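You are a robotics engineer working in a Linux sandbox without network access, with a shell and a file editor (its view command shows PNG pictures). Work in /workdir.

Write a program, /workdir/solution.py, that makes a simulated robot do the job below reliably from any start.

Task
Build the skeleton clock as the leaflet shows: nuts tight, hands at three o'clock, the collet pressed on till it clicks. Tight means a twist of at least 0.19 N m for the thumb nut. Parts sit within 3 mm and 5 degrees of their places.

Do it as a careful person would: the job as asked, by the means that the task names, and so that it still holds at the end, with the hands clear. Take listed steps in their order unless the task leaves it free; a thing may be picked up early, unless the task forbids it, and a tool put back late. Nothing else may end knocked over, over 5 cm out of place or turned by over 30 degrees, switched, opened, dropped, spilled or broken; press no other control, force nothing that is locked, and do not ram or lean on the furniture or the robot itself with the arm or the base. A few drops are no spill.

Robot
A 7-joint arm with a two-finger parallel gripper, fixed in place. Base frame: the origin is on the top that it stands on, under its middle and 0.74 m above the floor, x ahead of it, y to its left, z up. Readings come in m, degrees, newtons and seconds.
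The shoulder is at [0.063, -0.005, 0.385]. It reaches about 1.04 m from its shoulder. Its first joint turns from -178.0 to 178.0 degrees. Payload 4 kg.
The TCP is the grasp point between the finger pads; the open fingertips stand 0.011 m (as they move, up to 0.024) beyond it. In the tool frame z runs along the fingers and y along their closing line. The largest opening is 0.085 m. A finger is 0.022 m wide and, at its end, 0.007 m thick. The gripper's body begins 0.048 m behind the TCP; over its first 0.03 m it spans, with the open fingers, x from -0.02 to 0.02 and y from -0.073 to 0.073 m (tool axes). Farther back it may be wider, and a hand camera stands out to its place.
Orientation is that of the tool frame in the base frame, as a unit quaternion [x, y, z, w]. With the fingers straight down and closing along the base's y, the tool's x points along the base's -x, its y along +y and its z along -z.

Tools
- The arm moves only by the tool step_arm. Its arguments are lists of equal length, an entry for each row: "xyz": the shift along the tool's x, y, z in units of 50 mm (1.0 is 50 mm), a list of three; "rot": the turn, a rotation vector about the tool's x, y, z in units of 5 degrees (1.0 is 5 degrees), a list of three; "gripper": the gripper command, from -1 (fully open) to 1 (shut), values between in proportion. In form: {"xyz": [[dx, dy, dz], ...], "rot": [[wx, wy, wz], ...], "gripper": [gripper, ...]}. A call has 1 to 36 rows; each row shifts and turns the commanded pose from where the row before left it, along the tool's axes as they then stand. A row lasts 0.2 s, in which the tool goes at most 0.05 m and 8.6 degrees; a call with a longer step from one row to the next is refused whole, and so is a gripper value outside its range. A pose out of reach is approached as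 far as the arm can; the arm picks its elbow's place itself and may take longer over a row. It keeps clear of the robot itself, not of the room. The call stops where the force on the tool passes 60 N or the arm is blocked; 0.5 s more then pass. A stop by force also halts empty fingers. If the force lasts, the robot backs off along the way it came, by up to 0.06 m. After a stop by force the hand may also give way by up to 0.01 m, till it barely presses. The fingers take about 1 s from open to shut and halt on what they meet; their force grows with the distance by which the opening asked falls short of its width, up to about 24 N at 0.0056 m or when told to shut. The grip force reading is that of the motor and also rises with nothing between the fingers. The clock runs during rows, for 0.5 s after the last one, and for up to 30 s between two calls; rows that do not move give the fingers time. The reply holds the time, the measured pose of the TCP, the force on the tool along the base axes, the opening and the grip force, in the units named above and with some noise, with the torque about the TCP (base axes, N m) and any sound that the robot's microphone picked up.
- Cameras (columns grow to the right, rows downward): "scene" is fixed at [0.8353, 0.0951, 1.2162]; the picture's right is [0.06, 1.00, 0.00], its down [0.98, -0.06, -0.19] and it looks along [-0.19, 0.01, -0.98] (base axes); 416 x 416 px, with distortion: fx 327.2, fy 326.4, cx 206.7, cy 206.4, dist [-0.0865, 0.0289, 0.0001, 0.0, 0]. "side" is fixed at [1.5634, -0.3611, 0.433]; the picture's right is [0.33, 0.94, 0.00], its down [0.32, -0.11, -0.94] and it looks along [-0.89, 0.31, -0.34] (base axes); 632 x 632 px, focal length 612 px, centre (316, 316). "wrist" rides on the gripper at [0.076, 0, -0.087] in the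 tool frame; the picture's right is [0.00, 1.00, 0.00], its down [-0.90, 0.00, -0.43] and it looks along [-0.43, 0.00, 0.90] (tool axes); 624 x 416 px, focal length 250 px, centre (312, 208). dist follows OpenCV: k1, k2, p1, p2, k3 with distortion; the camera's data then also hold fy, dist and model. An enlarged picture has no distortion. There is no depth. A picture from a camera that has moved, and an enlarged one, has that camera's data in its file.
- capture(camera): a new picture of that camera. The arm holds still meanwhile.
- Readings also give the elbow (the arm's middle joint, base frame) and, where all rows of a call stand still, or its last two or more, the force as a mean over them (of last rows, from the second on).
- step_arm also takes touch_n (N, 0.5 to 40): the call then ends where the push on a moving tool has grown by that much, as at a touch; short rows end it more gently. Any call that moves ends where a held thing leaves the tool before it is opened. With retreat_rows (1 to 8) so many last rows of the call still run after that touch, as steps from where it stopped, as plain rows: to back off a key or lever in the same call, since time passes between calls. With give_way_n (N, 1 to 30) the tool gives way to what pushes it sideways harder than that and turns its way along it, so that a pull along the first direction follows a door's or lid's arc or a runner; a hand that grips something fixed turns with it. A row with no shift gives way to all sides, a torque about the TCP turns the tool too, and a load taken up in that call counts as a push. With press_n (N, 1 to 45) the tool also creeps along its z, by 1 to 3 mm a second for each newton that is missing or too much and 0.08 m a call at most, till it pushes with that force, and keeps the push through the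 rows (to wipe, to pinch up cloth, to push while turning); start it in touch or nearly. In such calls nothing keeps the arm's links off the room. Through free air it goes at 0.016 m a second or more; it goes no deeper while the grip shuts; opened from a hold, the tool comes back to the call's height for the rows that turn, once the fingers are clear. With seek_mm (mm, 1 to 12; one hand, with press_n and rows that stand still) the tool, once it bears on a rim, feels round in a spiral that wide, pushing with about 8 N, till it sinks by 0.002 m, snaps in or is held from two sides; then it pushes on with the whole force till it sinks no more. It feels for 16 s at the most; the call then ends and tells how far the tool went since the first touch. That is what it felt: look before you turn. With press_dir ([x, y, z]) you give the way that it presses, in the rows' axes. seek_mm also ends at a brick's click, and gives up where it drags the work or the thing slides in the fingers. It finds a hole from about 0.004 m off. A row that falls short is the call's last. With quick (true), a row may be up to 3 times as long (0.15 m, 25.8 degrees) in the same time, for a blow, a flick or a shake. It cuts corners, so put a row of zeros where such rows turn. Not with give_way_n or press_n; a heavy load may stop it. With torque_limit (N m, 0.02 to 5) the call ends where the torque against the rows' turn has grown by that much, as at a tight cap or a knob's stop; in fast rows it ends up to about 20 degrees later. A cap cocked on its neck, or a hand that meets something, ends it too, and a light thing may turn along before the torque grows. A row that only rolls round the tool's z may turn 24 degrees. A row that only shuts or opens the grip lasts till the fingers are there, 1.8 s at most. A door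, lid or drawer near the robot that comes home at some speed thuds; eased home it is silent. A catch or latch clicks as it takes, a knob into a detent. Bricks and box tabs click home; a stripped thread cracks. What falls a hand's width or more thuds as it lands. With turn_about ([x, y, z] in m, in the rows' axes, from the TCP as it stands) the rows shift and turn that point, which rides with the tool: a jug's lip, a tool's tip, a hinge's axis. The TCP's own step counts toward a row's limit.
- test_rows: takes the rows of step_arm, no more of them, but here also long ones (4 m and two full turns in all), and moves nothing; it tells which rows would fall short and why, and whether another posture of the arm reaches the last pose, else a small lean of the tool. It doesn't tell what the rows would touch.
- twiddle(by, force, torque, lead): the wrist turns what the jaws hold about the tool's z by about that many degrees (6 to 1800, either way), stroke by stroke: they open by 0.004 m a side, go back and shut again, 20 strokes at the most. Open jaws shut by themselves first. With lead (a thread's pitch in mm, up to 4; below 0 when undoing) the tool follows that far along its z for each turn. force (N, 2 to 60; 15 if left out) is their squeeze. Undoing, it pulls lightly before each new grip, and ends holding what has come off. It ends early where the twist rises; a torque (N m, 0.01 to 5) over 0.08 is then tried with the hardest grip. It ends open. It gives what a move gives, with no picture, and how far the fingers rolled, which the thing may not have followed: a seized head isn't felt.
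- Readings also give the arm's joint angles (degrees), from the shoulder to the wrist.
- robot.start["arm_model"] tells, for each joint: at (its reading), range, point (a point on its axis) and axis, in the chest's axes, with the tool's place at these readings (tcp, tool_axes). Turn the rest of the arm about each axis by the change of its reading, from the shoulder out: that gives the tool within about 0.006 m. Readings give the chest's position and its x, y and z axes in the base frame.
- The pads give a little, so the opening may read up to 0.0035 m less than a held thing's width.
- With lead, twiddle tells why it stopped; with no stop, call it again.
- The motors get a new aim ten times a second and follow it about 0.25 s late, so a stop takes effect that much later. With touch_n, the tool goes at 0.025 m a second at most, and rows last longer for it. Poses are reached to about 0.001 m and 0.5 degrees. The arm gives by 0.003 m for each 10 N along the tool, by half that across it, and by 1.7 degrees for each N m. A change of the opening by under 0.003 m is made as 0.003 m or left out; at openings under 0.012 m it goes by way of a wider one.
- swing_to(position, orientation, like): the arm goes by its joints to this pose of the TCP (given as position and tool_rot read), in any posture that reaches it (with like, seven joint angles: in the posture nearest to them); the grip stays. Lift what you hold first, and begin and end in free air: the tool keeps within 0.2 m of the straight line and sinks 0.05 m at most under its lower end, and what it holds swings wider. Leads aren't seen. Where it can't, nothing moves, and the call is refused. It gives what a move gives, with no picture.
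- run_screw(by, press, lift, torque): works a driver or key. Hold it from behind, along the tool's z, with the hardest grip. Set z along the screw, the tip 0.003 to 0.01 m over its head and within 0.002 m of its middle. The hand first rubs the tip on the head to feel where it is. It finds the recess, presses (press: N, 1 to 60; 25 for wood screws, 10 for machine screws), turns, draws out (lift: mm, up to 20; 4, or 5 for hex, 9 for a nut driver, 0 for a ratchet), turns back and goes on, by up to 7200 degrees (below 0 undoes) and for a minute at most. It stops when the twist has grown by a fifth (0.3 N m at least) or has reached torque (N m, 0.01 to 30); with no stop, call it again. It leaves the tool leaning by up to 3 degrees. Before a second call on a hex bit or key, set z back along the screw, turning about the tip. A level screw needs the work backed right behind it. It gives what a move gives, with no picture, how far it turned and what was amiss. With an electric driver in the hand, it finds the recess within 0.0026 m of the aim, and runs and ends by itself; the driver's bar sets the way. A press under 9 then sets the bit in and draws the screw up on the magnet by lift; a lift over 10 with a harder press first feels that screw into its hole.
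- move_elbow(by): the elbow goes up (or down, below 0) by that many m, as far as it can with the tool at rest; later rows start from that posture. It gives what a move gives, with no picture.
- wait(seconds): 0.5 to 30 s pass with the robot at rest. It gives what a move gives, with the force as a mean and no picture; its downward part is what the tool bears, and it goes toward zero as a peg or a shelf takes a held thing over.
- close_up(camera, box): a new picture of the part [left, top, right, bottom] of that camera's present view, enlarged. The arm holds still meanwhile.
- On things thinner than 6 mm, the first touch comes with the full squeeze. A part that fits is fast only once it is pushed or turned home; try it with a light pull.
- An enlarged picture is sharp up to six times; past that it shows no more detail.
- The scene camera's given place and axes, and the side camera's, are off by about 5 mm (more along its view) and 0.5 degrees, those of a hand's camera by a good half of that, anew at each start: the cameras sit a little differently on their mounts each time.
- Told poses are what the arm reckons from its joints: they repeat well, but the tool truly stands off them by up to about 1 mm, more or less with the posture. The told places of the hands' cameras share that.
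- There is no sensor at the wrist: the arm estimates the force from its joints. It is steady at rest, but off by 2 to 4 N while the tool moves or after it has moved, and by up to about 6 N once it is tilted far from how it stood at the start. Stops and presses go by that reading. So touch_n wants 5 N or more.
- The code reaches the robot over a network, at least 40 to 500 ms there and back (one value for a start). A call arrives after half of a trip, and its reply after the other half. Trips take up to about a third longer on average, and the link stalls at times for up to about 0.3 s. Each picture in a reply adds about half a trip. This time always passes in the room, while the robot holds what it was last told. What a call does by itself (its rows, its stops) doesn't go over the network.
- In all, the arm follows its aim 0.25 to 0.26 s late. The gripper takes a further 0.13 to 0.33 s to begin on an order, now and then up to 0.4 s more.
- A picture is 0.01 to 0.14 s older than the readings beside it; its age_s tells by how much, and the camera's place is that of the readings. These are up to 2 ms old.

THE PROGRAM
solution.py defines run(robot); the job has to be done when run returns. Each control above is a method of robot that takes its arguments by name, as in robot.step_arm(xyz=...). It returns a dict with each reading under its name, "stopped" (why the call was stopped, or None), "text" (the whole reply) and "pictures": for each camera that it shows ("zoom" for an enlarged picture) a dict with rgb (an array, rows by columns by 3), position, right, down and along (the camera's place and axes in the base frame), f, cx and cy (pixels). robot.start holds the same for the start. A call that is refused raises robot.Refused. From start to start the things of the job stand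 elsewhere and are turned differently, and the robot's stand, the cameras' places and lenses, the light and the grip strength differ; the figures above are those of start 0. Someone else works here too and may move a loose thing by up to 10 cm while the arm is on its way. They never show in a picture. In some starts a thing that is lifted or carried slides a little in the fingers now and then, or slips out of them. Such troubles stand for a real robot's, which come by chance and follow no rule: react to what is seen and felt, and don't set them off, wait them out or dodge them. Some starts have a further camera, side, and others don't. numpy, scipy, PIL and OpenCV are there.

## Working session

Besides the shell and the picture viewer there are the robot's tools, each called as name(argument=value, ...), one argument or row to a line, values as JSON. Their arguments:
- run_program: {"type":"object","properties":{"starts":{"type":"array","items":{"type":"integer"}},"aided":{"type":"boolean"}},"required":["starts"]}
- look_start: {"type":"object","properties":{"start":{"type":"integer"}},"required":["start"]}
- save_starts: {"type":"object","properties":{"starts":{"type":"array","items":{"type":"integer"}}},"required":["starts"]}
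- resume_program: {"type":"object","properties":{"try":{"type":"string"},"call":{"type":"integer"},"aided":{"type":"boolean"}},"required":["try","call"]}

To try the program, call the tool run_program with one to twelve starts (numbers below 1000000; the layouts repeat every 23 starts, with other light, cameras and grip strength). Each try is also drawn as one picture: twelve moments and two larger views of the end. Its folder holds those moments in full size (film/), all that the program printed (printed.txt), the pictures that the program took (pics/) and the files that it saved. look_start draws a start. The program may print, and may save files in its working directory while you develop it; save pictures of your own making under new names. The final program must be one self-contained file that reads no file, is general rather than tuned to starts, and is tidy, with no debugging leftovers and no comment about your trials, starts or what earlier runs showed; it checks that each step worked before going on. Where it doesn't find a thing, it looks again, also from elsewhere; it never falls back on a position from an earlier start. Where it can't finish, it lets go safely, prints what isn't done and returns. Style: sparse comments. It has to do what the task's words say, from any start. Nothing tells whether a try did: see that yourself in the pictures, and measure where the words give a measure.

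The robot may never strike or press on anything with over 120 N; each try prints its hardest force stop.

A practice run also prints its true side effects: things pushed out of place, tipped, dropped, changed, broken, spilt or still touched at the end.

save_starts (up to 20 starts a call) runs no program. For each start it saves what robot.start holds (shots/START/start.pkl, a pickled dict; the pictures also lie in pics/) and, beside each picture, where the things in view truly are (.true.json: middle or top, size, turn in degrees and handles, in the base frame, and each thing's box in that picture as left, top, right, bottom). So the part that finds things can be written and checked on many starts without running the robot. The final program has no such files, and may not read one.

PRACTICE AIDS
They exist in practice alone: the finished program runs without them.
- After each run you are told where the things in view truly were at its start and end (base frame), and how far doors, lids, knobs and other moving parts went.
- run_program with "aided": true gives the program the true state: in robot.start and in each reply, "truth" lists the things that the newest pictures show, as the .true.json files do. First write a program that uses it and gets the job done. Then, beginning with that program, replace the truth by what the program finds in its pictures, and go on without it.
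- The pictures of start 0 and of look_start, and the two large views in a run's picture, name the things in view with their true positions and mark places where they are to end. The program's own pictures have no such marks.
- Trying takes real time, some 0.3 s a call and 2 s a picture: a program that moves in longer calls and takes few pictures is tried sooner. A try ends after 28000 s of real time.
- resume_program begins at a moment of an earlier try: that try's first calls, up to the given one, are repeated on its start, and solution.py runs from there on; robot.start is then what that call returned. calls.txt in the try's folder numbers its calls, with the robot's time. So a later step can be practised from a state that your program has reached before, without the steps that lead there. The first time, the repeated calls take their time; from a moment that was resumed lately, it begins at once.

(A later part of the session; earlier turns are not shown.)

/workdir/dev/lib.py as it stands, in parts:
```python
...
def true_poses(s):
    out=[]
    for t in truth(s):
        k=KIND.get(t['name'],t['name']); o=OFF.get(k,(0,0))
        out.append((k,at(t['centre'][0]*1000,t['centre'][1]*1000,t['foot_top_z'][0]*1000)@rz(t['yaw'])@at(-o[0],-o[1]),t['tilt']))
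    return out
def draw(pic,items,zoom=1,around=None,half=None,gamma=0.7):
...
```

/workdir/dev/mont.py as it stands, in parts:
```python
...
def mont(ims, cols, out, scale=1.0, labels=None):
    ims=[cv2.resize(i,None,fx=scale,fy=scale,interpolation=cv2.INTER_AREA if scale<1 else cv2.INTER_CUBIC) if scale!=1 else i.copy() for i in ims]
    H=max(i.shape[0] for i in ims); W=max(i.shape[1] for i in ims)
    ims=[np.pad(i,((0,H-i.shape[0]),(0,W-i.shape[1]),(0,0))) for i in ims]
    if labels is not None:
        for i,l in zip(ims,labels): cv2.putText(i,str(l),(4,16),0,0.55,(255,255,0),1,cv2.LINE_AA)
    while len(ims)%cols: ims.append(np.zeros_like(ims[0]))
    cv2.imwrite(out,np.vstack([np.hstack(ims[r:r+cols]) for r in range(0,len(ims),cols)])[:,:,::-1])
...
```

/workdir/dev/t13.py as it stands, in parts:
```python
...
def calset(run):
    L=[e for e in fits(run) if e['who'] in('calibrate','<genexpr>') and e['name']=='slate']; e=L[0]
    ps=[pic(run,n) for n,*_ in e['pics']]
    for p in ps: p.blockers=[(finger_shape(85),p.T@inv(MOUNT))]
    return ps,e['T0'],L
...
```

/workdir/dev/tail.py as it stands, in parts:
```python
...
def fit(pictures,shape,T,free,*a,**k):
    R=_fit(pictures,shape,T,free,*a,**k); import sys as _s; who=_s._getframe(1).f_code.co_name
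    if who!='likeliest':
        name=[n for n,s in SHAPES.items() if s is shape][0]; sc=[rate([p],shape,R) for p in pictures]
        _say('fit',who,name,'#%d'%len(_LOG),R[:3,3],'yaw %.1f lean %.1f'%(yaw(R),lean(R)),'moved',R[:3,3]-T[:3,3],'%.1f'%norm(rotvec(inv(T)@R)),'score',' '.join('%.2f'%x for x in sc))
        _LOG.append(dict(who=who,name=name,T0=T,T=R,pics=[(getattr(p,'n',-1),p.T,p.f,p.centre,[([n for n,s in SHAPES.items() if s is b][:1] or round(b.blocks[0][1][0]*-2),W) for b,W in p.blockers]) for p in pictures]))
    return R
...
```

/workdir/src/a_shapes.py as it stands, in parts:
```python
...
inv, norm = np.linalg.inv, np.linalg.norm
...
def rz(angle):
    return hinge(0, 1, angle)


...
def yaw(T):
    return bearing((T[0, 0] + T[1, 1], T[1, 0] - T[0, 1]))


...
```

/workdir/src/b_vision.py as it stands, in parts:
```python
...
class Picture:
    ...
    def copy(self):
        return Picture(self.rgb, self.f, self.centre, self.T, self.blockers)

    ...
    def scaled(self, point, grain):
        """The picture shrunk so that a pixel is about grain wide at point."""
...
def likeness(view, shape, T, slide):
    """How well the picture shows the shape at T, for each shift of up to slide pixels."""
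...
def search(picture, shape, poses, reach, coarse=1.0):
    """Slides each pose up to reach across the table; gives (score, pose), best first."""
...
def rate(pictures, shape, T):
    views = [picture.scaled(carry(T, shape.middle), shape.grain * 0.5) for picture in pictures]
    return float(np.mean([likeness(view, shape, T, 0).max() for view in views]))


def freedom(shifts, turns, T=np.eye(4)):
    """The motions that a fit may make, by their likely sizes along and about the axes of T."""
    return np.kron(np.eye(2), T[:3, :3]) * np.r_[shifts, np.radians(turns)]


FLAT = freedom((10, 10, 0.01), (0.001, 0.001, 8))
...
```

```bash
cd /workdir; cat src/f_job.py src/z_run.py; cat dev/tail.py dev/build.sh dev/ev.sh dev/tr.sh
```

```text
# ---------------------------------------------------------------- the job

MISREADINGS = (ValueError, IndexError, cv2.error)
LANDING = {'nut': 6.0, 'collet': 1.5}


class Job(Bench):
    ATTEMPTS = 14

    def offset(self, thing, step):
        return inv(self.slate.T @ step.seat) @ thing.T

    def on_pin(self, thing, step):
        offset = self.offset(thing, step)
        return flat(offset[:, 3]) < 2.2 and lean(offset) < 5 and -4 < offset[2, 3] < 8

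    def seated(self, thing, step):
        offset = self.offset(thing, step)
        turned = thing.shape.period == 360 and abs(yaw(offset)) > 3.5
        return self.on_pin(thing, step) and abs(offset[2, 3]) < 2.8 and not turned

    # -- picking up

    def choose_grasp(self, thing, step):
        """A grasp that takes the thing to its seat, or else to a place where it can be taken better."""
        poses = [thing.T]
        if thing.name == 'pillar' and lean(thing.T) > 45:
            poses.append(thing.T @ at(z=48) @ rx(180))
        ways = [(partial(seats, self.slate.T @ step.seat), MOST_TILT.get(thing.name, 36))]
        slants = [0] + [slant for slant in (70, 90) if slant < lean(thing.T) - 20] + [None]
        ways += [(partial(rests, self.free_spots(thing), slant), 66) for slant in slants]
        for snug in (False, True):
            grasp = plan(thing, poses, ways, self.room(thing, snug), self.arm.T)
            if grasp:
                return grasp
        self.bumps.clear()
        raise Setback(f'no way to take the {thing.name}')

    def examine(self, thing, step, pictures):
        """Takes a last look from where the fingers set out; gives the grasp."""
        grasp = self.choose_grasp(thing, step)
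        above = grasp.tool @ grasp.retreat(25)
        if all(parallax(thing.middle, picture.T, above @ MOUNT) < 18 for picture in pictures):
            pictures.append(self.view(thing.middle, thing.shape.radius + 30, unlike=above @ MOUNT))
        self.arm.opening = min(grasp.opening + 13, OPEN)
        self.travel(above)
        pictures.append(self.look(thing.middle, thing.shape.radius + 18))
        T = triangulate(pictures, thing.shape, thing.T)
        if min(rate([picture], thing.shape, T) for picture in pictures) < 0.8 * plain(thing.name):
            raise Setback(f'the views of the {thing.name} disagree')
        thing.T, thing.doubt = T, 0.3
        return self.choose_grasp(thing, step)

    def take(self, grasp):
        arm, thing = self.arm, grasp.thing
        near = grasp.tool @ grasp.retreat(6)
        if arm.miss(near)[1] > 20:
            self.travel(grasp.tool @ grasp.retreat(25))
        arm.opening = grasp.opening
        arm.move(near, step=20, rest=2)
        arm.settle(near, 0.6)
        if arm.move(grasp.tool, step=5, rest=1, touch_n=9) and arm.miss(grasp.tool)[0] > 2:
            self.bumps.append(carry(arm.T, [(0, y * (arm.width / 2 + 3), fingertip(arm.width)) for y in (-1, 1)]))
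            arm.move(near, step=15)
            raise Setback(f'the fingers met something beside the {thing.name}')
        arm.settle(grasp.tool, 0.7)
        arm.grip(0)
        if not grasp.hold.width - 5 < arm.width < grasp.hold.width + 2.5:
            arm.grip(max(grasp.opening, min(arm.width + PLAY, OPEN)))
            arm.move(near, step=15)
            raise Setback(f'the fingers missed the {thing.name}')
        grasp.held = squared(inv(arm.T) @ thing.T, grasp.hold)
        self.grasp = grasp

    def lift(self):
        thing = self.grasp.thing
        if lean(thing.T) < 7 and thing.name != 'plate' and self.support(thing.middle) == TRAY_TOP and not thing.moved:
            self.things.append(Thing('peg', levelled(thing.T), 0.5))
        thing.moved = True
        self.arm.shift(z=22, step=8)
        self.check_grip()

    def look_at_held(self):
        shape = self.grasp.thing.shape
        return self.look(carry(self.arm.T @ self.grasp.held, shape.middle), shape.radius + 20)

    def gauge(self, picture):
        """Measures how the held thing sits between the fingers; tells whether that is plain."""
        grasp, arm, shape = self.grasp, self.arm, self.grasp.thing.shape
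        point, down = carry(grasp.held, grasp.hold.point), -arm.T[2, :3] * (1, 0, 1)

        def slid(slide, pivot, roll):
            return arm.T @ at(*point + slide * down) @ ry(pivot) @ rx(roll) @ at(*-point) @ grasp.held

        ways = [(slide, pivot, 0) for slide in range(-4, 15, 2) for pivot in range(-20, 21, 4)]
        if grasp.hold.normal is not None:
            ways += [(0, pivot, roll) for pivot in range(-12, 13, 4) for roll in range(-40, 41, 4)]
        coarse = picture.scaled(arm.T[:3, 3], 1.0)
        ways.sort(key=lambda way: -likeness(coarse, shape, slid(*way), 0).max())
        T = fit([picture], shape, slid(0, 0, 0), freedom((0.5, 0.5, 1.0), (0.7, 3, 1), arm.T), 0.8)
        steady = norm(carry(T, shape.middle) - carry(slid(0, 0, 0), shape.middle)) < 1.5
        options = [(rate([picture], shape, T) * (1.2 if steady else 1.04), T)]
        for way in ways[:3]:
            free = freedom((1, 0.5, 2), (4 if way[2] else 0.7, 5, 1), arm.T)
            T = fit([picture], shape, slid(*way), free, 1.2)
            options.append((rate([picture], shape, T), T))
        score, T = max(options, key=lambda option: option[0])
        grasp.thing.T, grasp.held = T, inv(arm.T) @ T
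        return score > 0.85 * plain(grasp.thing.name)

    # -- putting down

    def release(self):
        grasp, arm = self.grasp, self.arm
        self.check_grip()
        grasp.thing.T, grasp.thing.doubt, self.grasp = arm.T @ grasp.held, 1.5, None
        if arm.opening < grasp.opening:
            arm.grip(grasp.opening)
        arm.move(arm.aim @ grasp.retreat(25), step=12, rest=2)

    def set_down(self):
        """Stands the held thing on a free spot, or else back where it came from."""
        grasp, arm, thing = self.grasp, self.arm, self.grasp.thing
        if grasp.goal is None:
            spots = self.free_spots(thing)
            for goals in [rests(spots, slant, grasp) for slant in (0, 70, 90, None)]:
                if grasp.goal is None:
                    grasp.goal = best_goal(grasp, goals, self.room(thing), 66)[1]
        goal, grasp.goal = grasp.origin if grasp.goal is None else grasp.goal, None
        self.travel(at(z=35) @ goal @ inv(grasp.held))
        self.gauge(self.look_at_held())
        tool = goal @ inv(grasp.held)
        if self.room(thing).clear(tool, grasp.boxes, 0.05) and reachable(tool):
            arm.settle(at(z=25) @ tool, 0.7)
        bears = arm.lower(55)
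        self.check_grip()
        thing.T = arm.T @ grasp.held
        if not bears or thing.T[2, 3] > goal[2, 3] + 8 and grasp.tries < 4:
            grasp.tries += 1
            self.spots = self.spots[flat(self.spots - np.r_[thing.middle, 0]) > 40]
            raise Setback(f'no rest for the {thing.name} here')
        self.release()

    def align(self, step):
        """Brings the held thing just over its pins; tells whether it can go down there."""
        grasp, arm, thing = self.grasp, self.arm, self.grasp.thing
        spin = rz(yaw(inv(self.slate.T @ step.seat) @ grasp.goal))

        def hover(height):
            return self.slate.T @ at(z=height - step.seat[2, 3]) @ step.seat @ spin @ inv(grasp.held)

        def fits():
            T = hover(step.seat[2, 3])
            upright = 180 - lean(T) < MOST_TILT.get(thing.name, 36) + 4
            return upright and reachable(T) and self.room(thing).clear(T, hand_boxes(arm.width, grasp.opening), 0.05)

        self.travel(hover(130))
        high = self.look()
        if not grasp.doubted and not self.clock_stays(high, self.landmark.T):
            grasp.doubted, self.slate.doubt = True, 1.0
            raise Setback('the slate seems to have moved')
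        if not (self.gauge(high) and fits()):
            return False
        arm.move(hover(130), hover(step.top + 6), step=15, rest=3)
        self.check_grip()
        if not (self.gauge(self.look_at_held()) and fits()):
            return False
        arm.settle(hover(step.top + 3))
        return True

    def insert(self, step):
        """Lowers the held thing down its pins as far as it goes by itself."""
        grasp, arm, thing = self.grasp, self.arm, self.grasp.thing
        rest = LANDING.get(thing.name, 0)

        def height():
            self.check_grip()
            return (inv(self.slate.T @ step.seat) @ arm.T @ grasp.held)[2, 3] - rest

        for _ in range(3):
            arm.lower(height() + 1.5)
            if height() < 2:
                return
            arm.seek()
        grasp.tries, self.slate.doubt = grasp.tries + 1, 1.0
        arm.shift(z=max(step.top + 8 - step.seat[2, 3] - rest - height(), 0), step=10)
        raise Setback(f'the {thing.name} did not go down')

    def tighten(self):
        """Runs the nut down its thread till the twist rises, then turns it tight; tells whether it did."""
        arm, tight = self.arm, False
        for _ in range(5):
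            arm.straighten()
            tight = arm.twiddle(1800, 0.25)
            if tight or arm.reply['stopped']:
                break
        return tight and arm.twiddle(45, 0.32) or tight

    def press(self, thing):
        """Presses the collet on with the shut fingertips; tells whether it clicked."""
        arm = self.arm
        top = carry(thing.T, (0, 0, 12.2))
        arm.opening = 0
        above = tool_at(top + (fingertip(0) + 6) * UP, azimuth(top) + polar(arm.T)[3], 0)
        self.travel(above)
        arm.settle(above)
        arm.lower(14, step=2)
        clicked = any(arm.press(force) for force in (16, 26, 36))
        arm.opening = 40
        arm.shift(z=30, step=12, rest=2)
        return clicked

    def confirm(self, thing, step):
        """Looks whether the thing sits at its place."""
        thing.doubt = 1.5
        picture = self.look(thing.middle, thing.shape.radius + 20)
        seat = self.slate.T @ step.seat @ rz(yaw(self.offset(thing, step)))
        starts = [thing.T] + [at(z=z) @ seat for z in (0, 3, 6)]
        poses = [fit([picture], thing.shape, T, freedom((0.4, 0.4, 3), (0.5, 0.5, 5)), 0.8) for T in starts]
        thing.T = max(poses, key=partial(rate, [picture], thing.shape))
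        return rate([picture], thing.shape, thing.T) > 0.85 * plain(thing.name) and self.seated(thing, step)

    def fasten(self, thing, step):
        """Finishes a part that is on its pin, lets go, and tells whether the step is done."""
        fast = self.tighten() if thing.name == 'nut' else True
        if self.grasp:
            self.release()
        if thing.name == 'collet':
            fast = self.press(thing) or thing.trouble > 1
        if self.confirm(thing, step) and fast:
            thing.fitted, thing.doubt = True, 0.3
        else:
            self.slate.doubt = 1.0
        return thing.fitted

    # -- the steps

    def advance(self, step):
        """Makes one go at a step; tells whether it is done."""
        if self.slate is None or self.spots is None:
            self.survey()
        if self.slate.doubt:
            self.calibrate()
        if self.grasp is None:
            if not self.find(step.name):
                raise Missing(f'no loose {step.name} is to be found')
            seat = carry(self.slate.T, step.seat[:3, 3])
            thing = min(self.named(step.name), key=lambda t: flat(t.middle - seat) * (1 + t.trouble))
            thing.trouble += 1
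            pictures = self.identify(thing)
            if self.seated(thing, step) and thing.name not in LANDING:
                thing.fitted, thing.doubt = True, 0.3
                return True
            if thing.name == 'collet' and self.on_pin(thing, step):
                return self.fasten(thing, step)
            self.take(self.examine(thing, step, pictures))
            if thing.name == 'nut' and self.on_pin(thing, step):
                return self.fasten(thing, step)
            self.lift()
        grasp = self.grasp
        if not grasp.aside and (grasp.tries > 1 or not self.align(step)):
            grasp.aside, grasp.goal = True, None
        if grasp.aside:
            self.set_down()
            grasp.thing.trouble = 0
            return False
        self.insert(step)
        return self.fasten(grasp.thing, step)

    def carry_out(self, step):
        self.bumps.clear()
        for _ in range(self.ATTEMPTS):
            try:
                if self.advance(step):
                    return True
            except (Setback, self.arm.robot.Refused, *MISREADINGS):
                pass
            except Missing:
                break
        return False

    def stand_back(self):
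        for _ in range(5):
            with suppress(Setback, self.arm.robot.Refused):
                if self.grasp:
                    self.grasp.goal = None
                    self.set_down()
                self.travel(from_polar(azimuth(self.arm.T[:, 3]), 330, 380))
                return


def run(robot):
    job = Job(robot)
    left = list(dropwhile(job.carry_out, STEPS))
    job.stand_back()
    if left:
        print('Not done:', ', '.join(step.name for step in left))


# ---- development hooks
import pickle as _pk, time as _tm, os as _os, json as _js, traceback as _tb
np.set_printoptions(precision=1, suppress=True, linewidth=200)
_OPT=_js.load(open('/workdir/dev/opt.json')); _LOG=[]; _N=[0]; _T=[0.0]; _F=open('trace.txt','w',buffering=1)
def _say(*a): print(f'[{_N[0]} {_T[0]:.0f}s]',*a,file=_F)
class _Proxy:
    def __init__(s,r): s._r=r; s.start=r.start; s.Refused=r.Refused
    def __getattr__(s,k):
        f=getattr(s._r,k)
        def g(**kw):
            _N[0]+=1
            try: o=f(**kw)
            except Exception as e: _say('REFUSED',k,e); raise
            _T[0]=o.get('time_s',_T[0]); ex={a:b for a,b in kw.items() if a not in('xyz','rot','gripper','box')}
            if k!='close_up':
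                skip=('time_s','position','tool_rot','ft_force','moment','grip_width','grip_force','joint angles','elbow','chest position','chest axes','text','pictures','stopped','truth','mean force',"joints allow a turn about the tool's z of")
                _say('   ',k,len(kw.get('xyz',())),ex or '',*((np.array(o['position'])*1000,'F',np.array(o['ft_force']),'w %.1f'%(o['grip_width']*1000),np.round(o['joint angles']).astype(int)) if 'position' in o else ()),o.get('stopped') or '',{a:b for a,b in o.items() if a not in skip} or '')
            if o.get('heard'): _say('SOUND',o['heard'])
            return o
        return g
_taken=Picture.taken.__func__
def _tk(cls,shot): p=_taken(cls,shot); p.n=_N[0]; return p
Picture.taken=classmethod(_tk)
_fit=fit
def fit(pictures,shape,T,free,*a,**k):
    R=_fit(pictures,shape,T,free,*a,**k); import sys as _s; who=_s._getframe(1).f_code.co_name
    if who!='likeliest':
        name=[n for n,s in SHAPES.items() if s is shape][0]; sc=[rate([p],shape,R) for p in pictures]
        _say('fit',who,name,'#%d'%len(_LOG),R[:3,3],'yaw %.1f lean %.1f'%(yaw(R),lean(R)),'moved',R[:3,3]-T[:3,3],'%.1f'%norm(rotvec(inv(T)@R)),'score',' '.join('%.2f'%x for x in sc))
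        _LOG.append(dict(who=who,name=name,T0=T,T=R,pics=[(getattr(p,'n',-1),p.T,p.f,p.centre,[([n for n,s in SHAPES.items() if s is b][:1] or round(b.blocks[0][1][0]*-2),W) for b,W in p.blockers]) for p in pictures]))
    return R
def _wrap(name,after=None,before=None):
    f=getattr(Job,name)
    def g(self,*a,**k):
        if before: before(self,*a)
        t0=_tm.process_time(); r=f(self,*a,**k)
        if after: after(self,r,_tm.process_time()-t0,*a)
        return r
    setattr(Job,name,g)
def _dump(self):
    r=self.arm.robot; self.arm.robot=None; rep=self.arm.reply; self.arm.reply={k:v for k,v in rep.items() if k!='pictures'}
    st=dict(self.__dict__); st['arm']=dict(self.arm.__dict__); d=lambda L:[{k:v for k,v in t.__dict__.items() if k!='shape'} for t in L]
    st['things']=d(self.things); st['mirages']=d(self.mirages); st['slate']=self.things.index(self.slate); st['grasp']=None
    _pk.dump(st,open(f'state_{_N[0]}.pkl','wb')); self.arm.robot=r; self.arm.reply=rep; _pk.dump(_LOG,open('fits.pkl','wb'))
def _save(self,step):
    if self.slate and not self.grasp: _dump(self)
_wrap('advance',before=_save)
_adv=Job.advance
def _advance(s,step):
    try: return _adv(s,step)
    except MISREADINGS: _say('Error',_tb.format_exc()); raise
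Job.advance=_advance
_wrap('clock_stays',lambda s,r,t,p,T:_say('clock_stays',r,*['%.2f'%search(p,s.landmark.shape,[T],k,0.4)[0][0] for k in (2,40)]))
_disc=discover
def discover(picture,names,cells,surplus,fallen=False):
    t=_tm.process_time(); r=_disc(picture,names,cells,surplus,fallen)
    if names: _say('discover %.0fs'%(_tm.process_time()-t),'fallen' if fallen else '',' '.join(f'{n}:{sc:.2f}'+('/%d'%lean(T) if lean(T)>5 else '')+('@%d,%d'%tuple(T[:2,3]) if fallen else '') for sc,n,T in r),'MISSING %s'%list((Counter(names)-Counter(n for _,n,_ in r)).elements()) if len(r)<len(names) else '')
    return r
_wrap('calibrate',lambda s,r,t:_say('seating',s.arm.seating[:3,3],rotvec(s.arm.seating)*10,'drift',s.drift[:2,3]))
_wrap('identify',lambda s,r,t,th:_say('identified %.0fs'%t,th.name,th.T[:3,3],'lean %.0f'%lean(th.T),'%.2f'%rate(r,th.shape,th.T),len(r)))
_wrap('choose_grasp',lambda s,r,t,*a:_say('grasp %.1fs cost %.1f'%(t,r.cost),polar(r.tool),'->',polar(r.goal@inv(r.held)),'hold at',carry(r.held,r.hold.point)-(0,0,fingertip(r.hold.width)),'ASIDE' if r.aside else ''))
_g=Job.gauge
def _gauge(s,p):
    h=s.grasp.held; r=_g(s,p); g=s.grasp; d=carry(g.held,g.hold.point)-carry(h,g.hold.point); w=rotvec(g.held@inv(h))
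    _say('gauged',g.thing.name,d,w,'%.2f'%rate([p],g.thing.shape,g.thing.T),'SLID' if norm(d)>1.5 or norm(w)>3 else '','' if r else 'UNSURE'); return r
Job.gauge=_gauge
_wrap('release',before=lambda s,*a:_say('release at',(inv(s.slate.T)@s.arm.T@s.grasp.held)[:3,3]))
_wrap('confirm',lambda s,r,t,th,st:_say('confirm',th.name,'OK' if r else 'NOT',s.offset(th,st)[:3,3],'yaw %.1f lean %.1f'%(yaw(s.offset(th,st)),lean(s.offset(th,st)))))
_lk=Arm.look
def _look(s,*a):
    p=_lk(s,*a); _keep(p); _say('    look p%d f %.0f'%(p.n,p.f)); return p
Arm.look=_look
def _keep(p): p.n=_N[0]; _pk.dump((p.rgb,p.f,p.centre,p.T),open(f'v{p.n}.pkl','wb'))
_ov=Arm.overview
def _overview(s,*a):
    p=_ov(s,*a); _keep(p); _say('overview p%d'%p.n); return p
Arm.overview=_overview
_si=Setback.__init__
def _sb(self,*a): _say('SETBACK',*a); Exception.__init__(self,*a)
Setback.__init__=_sb
def _load(robot,path):
    st=_pk.load(open(path,'rb')); job=Job(robot); a=st.pop('arm'); a['robot']=robot; job.arm.__dict__.update(a); job.arm.note(robot.start)
    def mk(d): t=Thing(d['name'],d['T']); t.__dict__.update(d); return t
    job.__dict__.update(st); job.things=[mk(d) for d in st['things']]; job.mirages=[mk(d) for d in st['mirages']]; job.slate=job.things[st['slate']]; _N[0]=int(path.split('_')[-1][:-4]); return job
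_run=run
def run(robot):
    robot=_Proxy(robot); STEPS[:]=[s for s in STEPS if s.name not in _OPT.get('skip',())]
    try:
        if _OPT.get('script'): exec(open(_OPT["script"]).read(),{**globals(),"robot":robot})
        elif _OPT.get('state'):
            job=_load(robot,_OPT['state'])
            job.ATTEMPTS=_OPT.get('attempts',14); _say('LEFT',[s.name for s in dropwhile(job.carry_out,STEPS[sum(t.fitted for t in job.things):_OPT.get('until')])]); job.stand_back()
        else: Job.ATTEMPTS=_OPT.get('attempts',14); STEPS[:]=STEPS[:_OPT.get('until')]; _run(robot)
    except BaseException: _say(_tb.format_exc()); print(_tb.format_exc()[-300:])
    _pk.dump(_LOG,open('fits.pkl','wb')); import resource as _rs; _say('END cpu %.0f mem %.0f'%(_tm.process_time(),_rs.getrusage(0).ru_maxrss/1024))
#!/bin/sh
# build.sh '{"state":...}'  -> development build;  build.sh final -> plain build
cd /workdir; cat src/[a-z]_*.py > solution.py
if [ "$1" != final ]; then cat dev/tail.py >> solution.py; echo "${1:-{\}}" > dev/opt.json; fi
python3 -c "import ast;ast.parse(open('solution.py').read())"; wc -l solution.py
#!/bin/sh
# ev.sh RUN : events only
cd /workdir; dev/tr.sh $1 'STEP|SETBACK|SLID|UNSURE|ASIDE|\] confirm|SOUND|REFUSED|MISSING|LEFT|Error|seek_mm|swing_to|END' 400 | sed -E -e 's/ cpu [0-9]+$//' -e 's/^\[([0-9]+) [0-9]+s\]/\1/' -e 's/confirm [a-z ]+ OK.*/ok/' -e 's/ STEP//' -e "s/step_arm.*seek_mm.*\] w [0-9.]+ \[[^]]*\].*/SEEK/" -e 's/grasp .*ASIDE/ASIDE/' -e 's/discover.*MISSING/MISSING/' -e 's/SETBACK (the )?/!/' | cut -c1-${2:-80} | tr '\n' ';' | sed -E -e 's/;[0-9]+ ok;/ ok;/g' -e 's/([0-9]+ ASIDE;)[0-9]+ ASIDE;/\1/g' -e 's/[0-9]+ ([a-z]{3})[a-z ]* ok;/\1 /g'; echo
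#!/bin/sh
# tr.sh RUN [pattern]  condensed trace
cat /workdir/runs/$1*/trace.txt | sed -e 's/the force on the tool changed by as much as was asked.*/TOUCH/' -e 's/np.float64//g; s/array//g; s/  */ /g' | grep -E "${2:-.}" | cut -c1-${3:-190}
```

```bash
cd /workdir; cat dev/lib.py dev/t13.py dev/see.py dev/t12.py dev/t10.py; cat tmp/a.py; df -h /workdir | tail -1
```

```text
import glob as _g, pickle, sys, time, json
for _f in sorted(_g.glob('/workdir/src/[a-y]_*.py')): exec(compile(open(_f).read(),_f,'exec'))
sys.path[:0]=['/workdir/dev','/workdir/tmp']
from mont import mont
from truth import truth
np.set_printoptions(precision=2, suppress=True, linewidth=170)
KIND={'slate clock back':'slate','clock pillar':'pillar','spring barrel':'barrel','large copper gear':'copper gear','small brass gear':'brass gear','steel escape gear':'escape gear','pallet anchor':'anchor','pierced clock plate':'plate','clock bell':'bell','thumb nut':'nut','chapter ring':'ring','hour hand':'hour hand','minute hand':'minute hand'}
OFF={'slate':(0,38),'plate':(0,5),'anchor':(0,-8),'hour hand':(0,15.5),'minute hand':(0,26.5)}
def true_poses(s):
    out=[]
    for t in truth(s):
        k=KIND.get(t['name'],t['name']); o=OFF.get(k,(0,0))
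        out.append((k,at(t['centre'][0]*1000,t['centre'][1]*1000,t['foot_top_z'][0]*1000)@rz(t['yaw'])@at(-o[0],-o[1]),t['tilt']))
    return out
def draw(pic,items,zoom=1,around=None,half=None,gamma=0.7):
    rgb=pic.rgb; c=np.zeros(2)
    if around is not None:
        h=int(half*pic.f/pic.depth(around)); c=np.round(pic.project(around)).astype(int)-h; rgb=window(rgb,c,(2*h,2*h)); zoom=zoom/(2*h)
    im=cv2.resize(rgb,None,fx=zoom,fy=zoom,interpolation=cv2.INTER_CUBIC); im=(255*(im/255.)**gamma).astype(np.uint8)
    for sh,T in items:
        X,uv,n=pic.outline(sh,T)
        for p,q in zip((uv-c+.5)*zoom-.5,n):
            t=np.array([q[1],-q[0]])*1.0; cv2.line(im,tuple(((p-t)*16).astype(int)),tuple(((p+t)*16).astype(int)),(255,0,255),1,cv2.LINE_AA,4)
    return im
def oldlog(run):
    L=pickle.load(open(f'/workdir/runs/{run}/log.pkl','rb')); return L,[Picture.taken(l['pic']) for l in L]
def picfile(run,n):
    f=_g.glob(f'/workdir/runs/{run}*/pics/{n:03d}_zoom.png')[0]; return f
def shot(run,n):
    f=picfile(run,n); j=json.load(open(f[:-3]+'json')); j['rgb']=np.ascontiguousarray(cv2.imread(f)[:,:,::-1]); return Picture.taken(j)
def mosaics(run):
    ns=sorted(int(f.split('/')[-1].split('_')[0]) for f in _g.glob(f'/workdir/runs/{run}*/pics/*_zoom.json'))
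    ns=[n for n in ns if cv2.imread(picfile(run,n)).shape[1]==416] if len(ns)<40 else [n for n in ns[:12] if cv2.imread(picfile(run,n)).shape[1]==416]
    return stitched([shot(run,n) for n in ns[:9]])
def fits(run): return pickle.load(open(_g.glob(f'/workdir/runs/{run}*/fits.pkl')[0],'rb'))
def fitpics(run,e,src=None):
    out=[]
    for n,T,f,c,bl in e['pics']:
        try: p=shot(run,n)
        except IndexError: p=shot(src,n)
        p.T=T; p.blockers=[(SHAPES[b[0]] if isinstance(b,list) else finger_shape(abs(b)),W) for b,W in bl]; out.append(p)
    return out

def pic(run,n):
    return Picture(*pickle.load(open(_g.glob(f'/workdir/runs/{run}*/v{n}.pkl')[0],'rb')))
def fitpics(run,e):
    out=[]
    for n,T,f,c,bl in e['pics']:
        p=pic(run,n); p.T=T; p.blockers=[(SHAPES[b[0]] if isinstance(b,list) else finger_shape(abs(b)),W) for b,W in bl]; out.append(p)
    return out
def rect(p,T,half,k=12):
    g=(np.indices((2*half*k,)*2).transpose(2,1,0)+.5)/k-half; g[...,1]*=-1
    uv=p.project(carry(T,np.dstack([g,0*g[...,0]]).reshape(-1,3))).reshape(*g.shape)
    return cv2.remap(p.rgb,np.float32(uv),None,cv2.INTER_CUBIC)
from types import SimpleNamespace as NS
def loadjob(run,n):
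    st=pickle.load(open(_g.glob(f'/workdir/runs/{run}*/state_{n}.pkl')[0],'rb')); job=Job.__new__(Job); a=st.pop('arm'); job.__dict__.update(st); job.arm=Arm.__new__(Arm); job.arm.__dict__.update(a)
    def mk(d): t=Thing(d['name'],d['T']); t.__dict__.update(d); return t
    job.things=[mk(d) for d in st['things']]; job.mirages=[mk(d) for d in st['mirages']]; job.slate=job.things[st['slate']]; return job
exec(open('/workdir/dev/lib.py').read())
def calset(run):
    L=[e for e in fits(run) if e['who'] in('calibrate','<genexpr>') and e['name']=='slate']; e=L[0]
    ps=[pic(run,n) for n,*_ in e['pics']]
    for p in ps: p.blockers=[(finger_shape(85),p.T@inv(MOUNT))]
    return ps,e['T0'],L
sh=SHAPES['slate']
# see.py RUN fitindex[:pic][w] ...   overlays of logged fits (w = whole picture);  pN = plain picture N
exec(open('/workdir/dev/lib.py').read())
run=sys.argv[1]; ims=[]; labs=[]; L=None
for a in sys.argv[2:]:
    if a[0]=='p': ims.append(draw(pic(run,int(a[1:])),[],0.8)); labs.append(a); continue
    L=L or fits(run); whole=a.endswith('w'); a=a.rstrip('w'); i,_,k=a.partition(':'); e=L[int(i)]; sh=SHAPES[e['name']]; ps=fitpics(run,e)
    for p in ([ps[int(k)]] if k else ps):
        ims.append(draw(p,[(sh,e['T'])],0.8) if whole else draw(p,[(sh,e['T'])],333,carry(e['T'],sh.middle),sh.radius*1.25+3)); labs.append(f"{i} {e['who']} {e['name']}")
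mont(ims,min(len(ims),1500//max(i.shape[1] for i in ims)),'/workdir/tmp/m.png',1,labs)
exec(open('/workdir/dev/t10.py').read().split('for s in map')[0])
def mkjob(s):
    j=Job.__new__(Job); j.bumps,j.mirages=[],[]; j.grasp=None; j.arm=NS(T=from_polar(0,400,300),width=60,opening=60); j.arm.aim=j.arm.T
    j.arm.miss=lambda T:Arm.miss(j.arm,T); j.things=[]
    for k,T,tilt in true_poses(s):
        if tilt>60: T=at(*carry(T,(0,0,0))[:2],T[2,3])@rz(yaw(T))@ry(tilt)@at(*-SHAPES[k].middle); T=at(z=-carry(T,bulk(k))[:,2].min())@T
        j.things.append(Thing(k,T,1.0))
    j.slate=j.named('slate')[0]; j.things.append(Thing('leaflet',pickle.load(open('/workdir/dev/leaflets.pkl','rb'))[s]))
    return j
# plans for every part of every layout, from the true poses
exec(open('/workdir/dev/lib.py').read())
from types import SimpleNamespace as NS
for s in map(int,sys.argv[1:]):
    j=Job.__new__(Job); j.bumps,j.mirages=[],[]; j.grasp=None; j.arm=NS(T=from_polar(0,400,300),width=60,opening=60); j.arm.aim=j.arm.T
    j.arm.miss=lambda T:Arm.miss(j.arm,T); j.things=[]
    for k,T,tilt in true_poses(s):
        if tilt>60: T=at(*carry(T,(0,0,0))[:2],T[2,3])@rz(yaw(T))@ry(tilt)@at(*-SHAPES[k].middle); T=at(z=-carry(T,bulk(k))[:,2].min())@T
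        j.things.append(Thing(k,T,1.0))
    j.slate=j.named('slate')[0]; j.things.append(Thing('leaflet',pickle.load(open('/workdir/dev/leaflets.pkl','rb'))[s]))
    j.spots=np.array([(*from_polar(a,r,0)[:3,3],60) for a in range(-100,101,10) for r in (350,450,550)])
    j.travel=lambda T:j.room().route(j.arm.T,T,j.boxes()); j.look=lambda *a:None
    out=[]
    for st in STEPS:
        if not j.named(st.name): continue
        th=min(j.named(st.name),key=lambda t:flat(t.middle-carry(j.slate.T,st.seat[:3,3]))); t=time.time()
        try:
            j.view(th.middle,0); g=j.choose_grasp(th,st); p=polar(g.tool); q=polar(g.goal@inv(g.held))
            if g.aside or abs(p[4])>12 or abs(p[5])>0 or g.cost>14: out.append('%s r%.0f h%.0f t%.0f/%.0f>h%.0f t%.0f c%.0f%s %.0fs'%(st.name[:6],p[1],p[3],p[4],p[5],q[3],q[4],g.cost,' ASIDE'*g.aside,time.time()-t)) if g.aside or g.cost>9 else 0
        except Setback as e: out.append('!! %s r%.0f %s'%(st.name,flat(th.middle-SHOULDER),e))
        th.T,th.fitted,th.doubt=j.slate.T@st.seat,True,0.3
    print(s,'; '.join(out),flush=True)
exec(open('/workdir/dev/t13.py').read())
for s in sys.argv[1:]:
    ps,T0,L=calset('025_start'+s); b=ps[0].T.copy(); T=max((e['T'] for e in L[:7]),key=partial(rate,ps,sh)); tr=[T for k,T,t in true_poses(int(s)%23) if k=='slate'][0]
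    print(s,'true',tr[:2,3],'start',T[:3,3])
    for k in range(4):
        T=fit(ps,sh,T,freedom((10,10,0.01),(0.03,0.03,5)),3.0,mount=freedom((3,)*3,(0.2,)*3)); S=inv(b)@ps[0].T
        print('   ',T[:3,3],'%.2f'%yaw(T),S[:3,3],rotvec(S),'%.3f'%rate(ps,sh,T),'%.3f'%np.mean([likeness(p,sh,T,0).max() for p in ps]))
/dev/vda        252G  3.0G   79G   4% /
```

```bash
cd /workdir; cat > tmp/a.py <<'E'
exec(open('/workdir/dev/t13.py').read())
s='38'
ps,T0,L=calset('025_start'+s); tr=[T for k,T,t in true_poses(int(s)%23) if k=='slate'][0]
print(T0[:3,3],yaw(T0),'true',tr[:3,3],yaw(tr))
for e in L[:8]: print(e['T0'][:3,3],e['T'][:3,3],'%.2f'%yaw(e['T']),'%.3f'%rate(ps,sh,e['T']))
for p in ps:
    T=fit([p],sh,tr,FLAT,2.5,0.3); print(p.T[:3,3],T[:3,3]-tr[:3,3],'%.2f'%(yaw(T)-yaw(tr)),'%.2f'%likeness(p,sh,T,0).max())
mont([draw(p,[(sh,tr)],0.8) for p in ps],3,'/workdir/tmp/m.png',1,[str(i) for i in range(6)])
E
python3 tmp/a.py
```

```text
[590.04   9.96   0.  ] 45.562654415909805 true [612.87  10.13   0.  ] 45.0
[590.04   9.96   0.  ] [600.62  13.28  -0.  ] 44.67 0.907
[600.52  10.67   0.  ] [604.66  13.04   0.  ] 45.14 1.002
[601.6   16.23   0.  ] [607.55  14.97   0.  ] 46.42 1.020
[604.46  10.78   0.  ] [610.69  12.51  -0.  ] 44.56 1.011
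[606.24  10.19   0.  ] [610.71  12.52  -0.  ] 44.56 1.010
[597.85  22.69   0.  ] [605.38  17.21   0.  ] 46.16 0.988
[598.8   16.86   0.  ] [605.59  16.08   0.  ] 46.51 0.998
[607.55  14.97   0.  ] [607.51  10.84  -0.15] 45.45 1.009
[615.6 -65.8 290.2] [-1.83  2.45 -0.  ] -0.34 0.55
[587.6  -4.9 291. ] [-0.29  1.61 -0.  ] -0.39 0.61
[547.8  29.9 293.8] [-2.5  2.3 -0. ] -0.43 0.66
[583.7  68.9 292. ] [-3.68  1.56 -0.  ] -0.46 0.60
[603.2 133.3 291.6] [-2.92  2.69  0.  ] -0.60 0.59
[660.8  36.6 277.9] [-2.85  1.42  0.  ] -1.05 0.46
```

View /workdir/tmp/m.png

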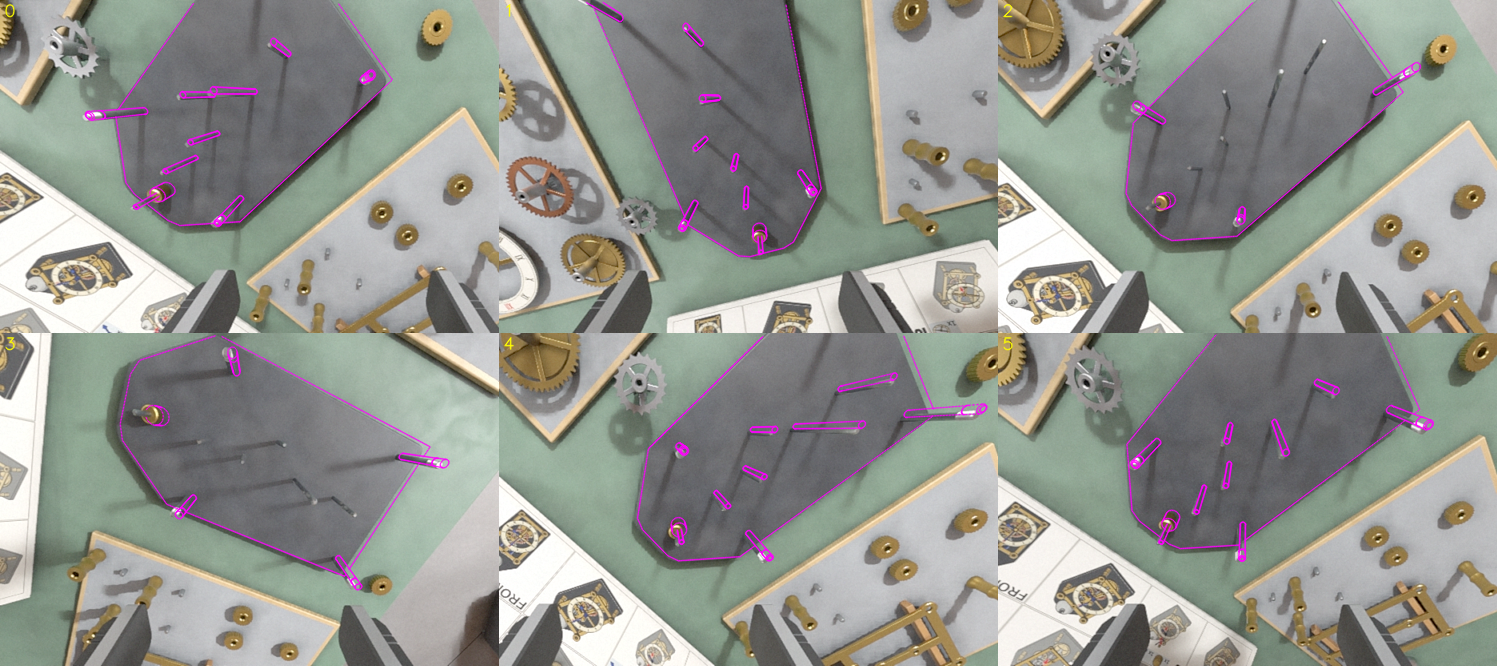

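```bash
cd /workdir; ls runs | tail -32 | tr '\n' ' '; cat > tmp/a.py <<'E'
exec(open('/workdir/dev/t13.py').read())
for run in sys.argv[1:]:
    s=int(run.split('start')[1])
    ps,T0,L=calset(run); tr=[T for k,T,t in true_poses(s%23) if k=='slate'][0]
    print(run,'guess off',T0[:2,3]-tr[:2,3]); t=time.time()
    turns=[T0@rz(a) for a in (-2,0,2)]
    starts=[T0]+[search(p,sh,turns,35,0.3)[0][1] for p in ps]
    R=[]
    for T in starts:
        qs=[p.copy() for p in ps]
        T=fit(qs,sh,T,FLAT,2.5,1.2)
        T=fit(qs,sh,T,freedom((10,10,0.4),(0.03,0.03,5)),3.0,mount=freedom((3,)*3,(0.2,)*3)); S=inv(ps[0].T)@qs[0].T
        R.append((np.mean([likeness(p.scaled(T[:3,3],0.7),sh,T,0).max() for p in qs]),T[:3,3]-tr[:3,3],S[:3,3]))
    R.sort(key=lambda r:-r[0]); print('   ',' '.join('%.2f'%r[0] for r in R),R[0][1],R[0][2],'|',R[-1][1],R[-1][2],'%.0fs'%(time.time()-t))
E
python3 tmp/a.py 025_start38 025_start23 025_start24 025_start25 025_start29 025_start33 025_start36 025_start41
```

```text
008_start1 008_start11 008_start13 008_start14 009_start1 009_start13 009_start14 010_start17 011_start17 012_start17 013_start17 014_start17 015_start17 016_start17 017_start17 018_start17 019_start17 019_start2 019_start4 020_start17 021_start17 022_start17 023_start0 024_start17 025_start23 025_start24 025_start25 025_start29 025_start33 025_start36 025_start38 025_start41 025_start38 guess off [-22.83  -0.17]
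    0.60 0.60 0.41 0.41 0.40 0.40 0.40 [-2.12  1.22 -0.78] [ 1.48 -1.49 -0.07] | [-6.86  1.1   0.03] [1.18 0.81 5.79] 6s
025_start23 guess off [10.33  2.36]
    0.64 0.64 0.64 0.64 0.64 0.64 0.64 [ 2.2   1.09 -0.09] [-2.82  1.28  0.22] | [ 2.2   1.09 -0.09] [-2.82  1.28  0.22] 6s
025_start24 guess off [-12.36  -0.38]
    0.67 0.47 0.47 0.47 0.47 0.47 0.47 [ 0.34 -0.63 -0.24] [-0.73  0.67  2.83] | [-2.69  2.38  0.84] [ 1.59 -0.97  3.  ] 6s
025_start25 guess off [-12.02   5.44]
    0.65 0.65 0.65 0.65 0.65 0.65 0.65 [-2.36  1.37 -0.2 ] [-1.08 -1.48 -1.45] | [-2.36  1.37 -0.2 ] [-1.07 -1.5  -1.45] 6s
025_start29 guess off [10.34 -2.28]
    0.67 0.67 0.67 0.67 0.67 0.67 0.67 [-0.97  1.    0.13] [ 1.64 -2.57 -1.61] | [-1.02  1.01  0.14] [ 1.48 -2.51 -1.64] 7s
025_start33 guess off [-5.66  6.2 ]
    0.67 0.67 0.67 0.67 0.67 0.67 0.67 [-2.    1.    0.08] [-2.91  1.13 -0.98] | [-2.    1.    0.09] [-2.92  1.13 -0.98] 6s
025_start36 guess off [-3.43  5.88]
    0.63 0.63 0.63 0.63 0.63 0.63 0.62 [-0.58 -0.46 -0.13] [-0.02 -3.3   2.3 ] | [-0.58 -0.46 -0.13] [-0.03 -3.3   2.3 ] 7s
025_start41 guess off [-2.07 -3.72]
    0.61 0.61 0.61 0.61 0.61 0.61 0.61 [ 2.41 -1.1   0.33] [-0.72  0.98  2.64] | [ 2.41 -1.1   0.33] [-0.72  0.98  2.64] 6s
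```

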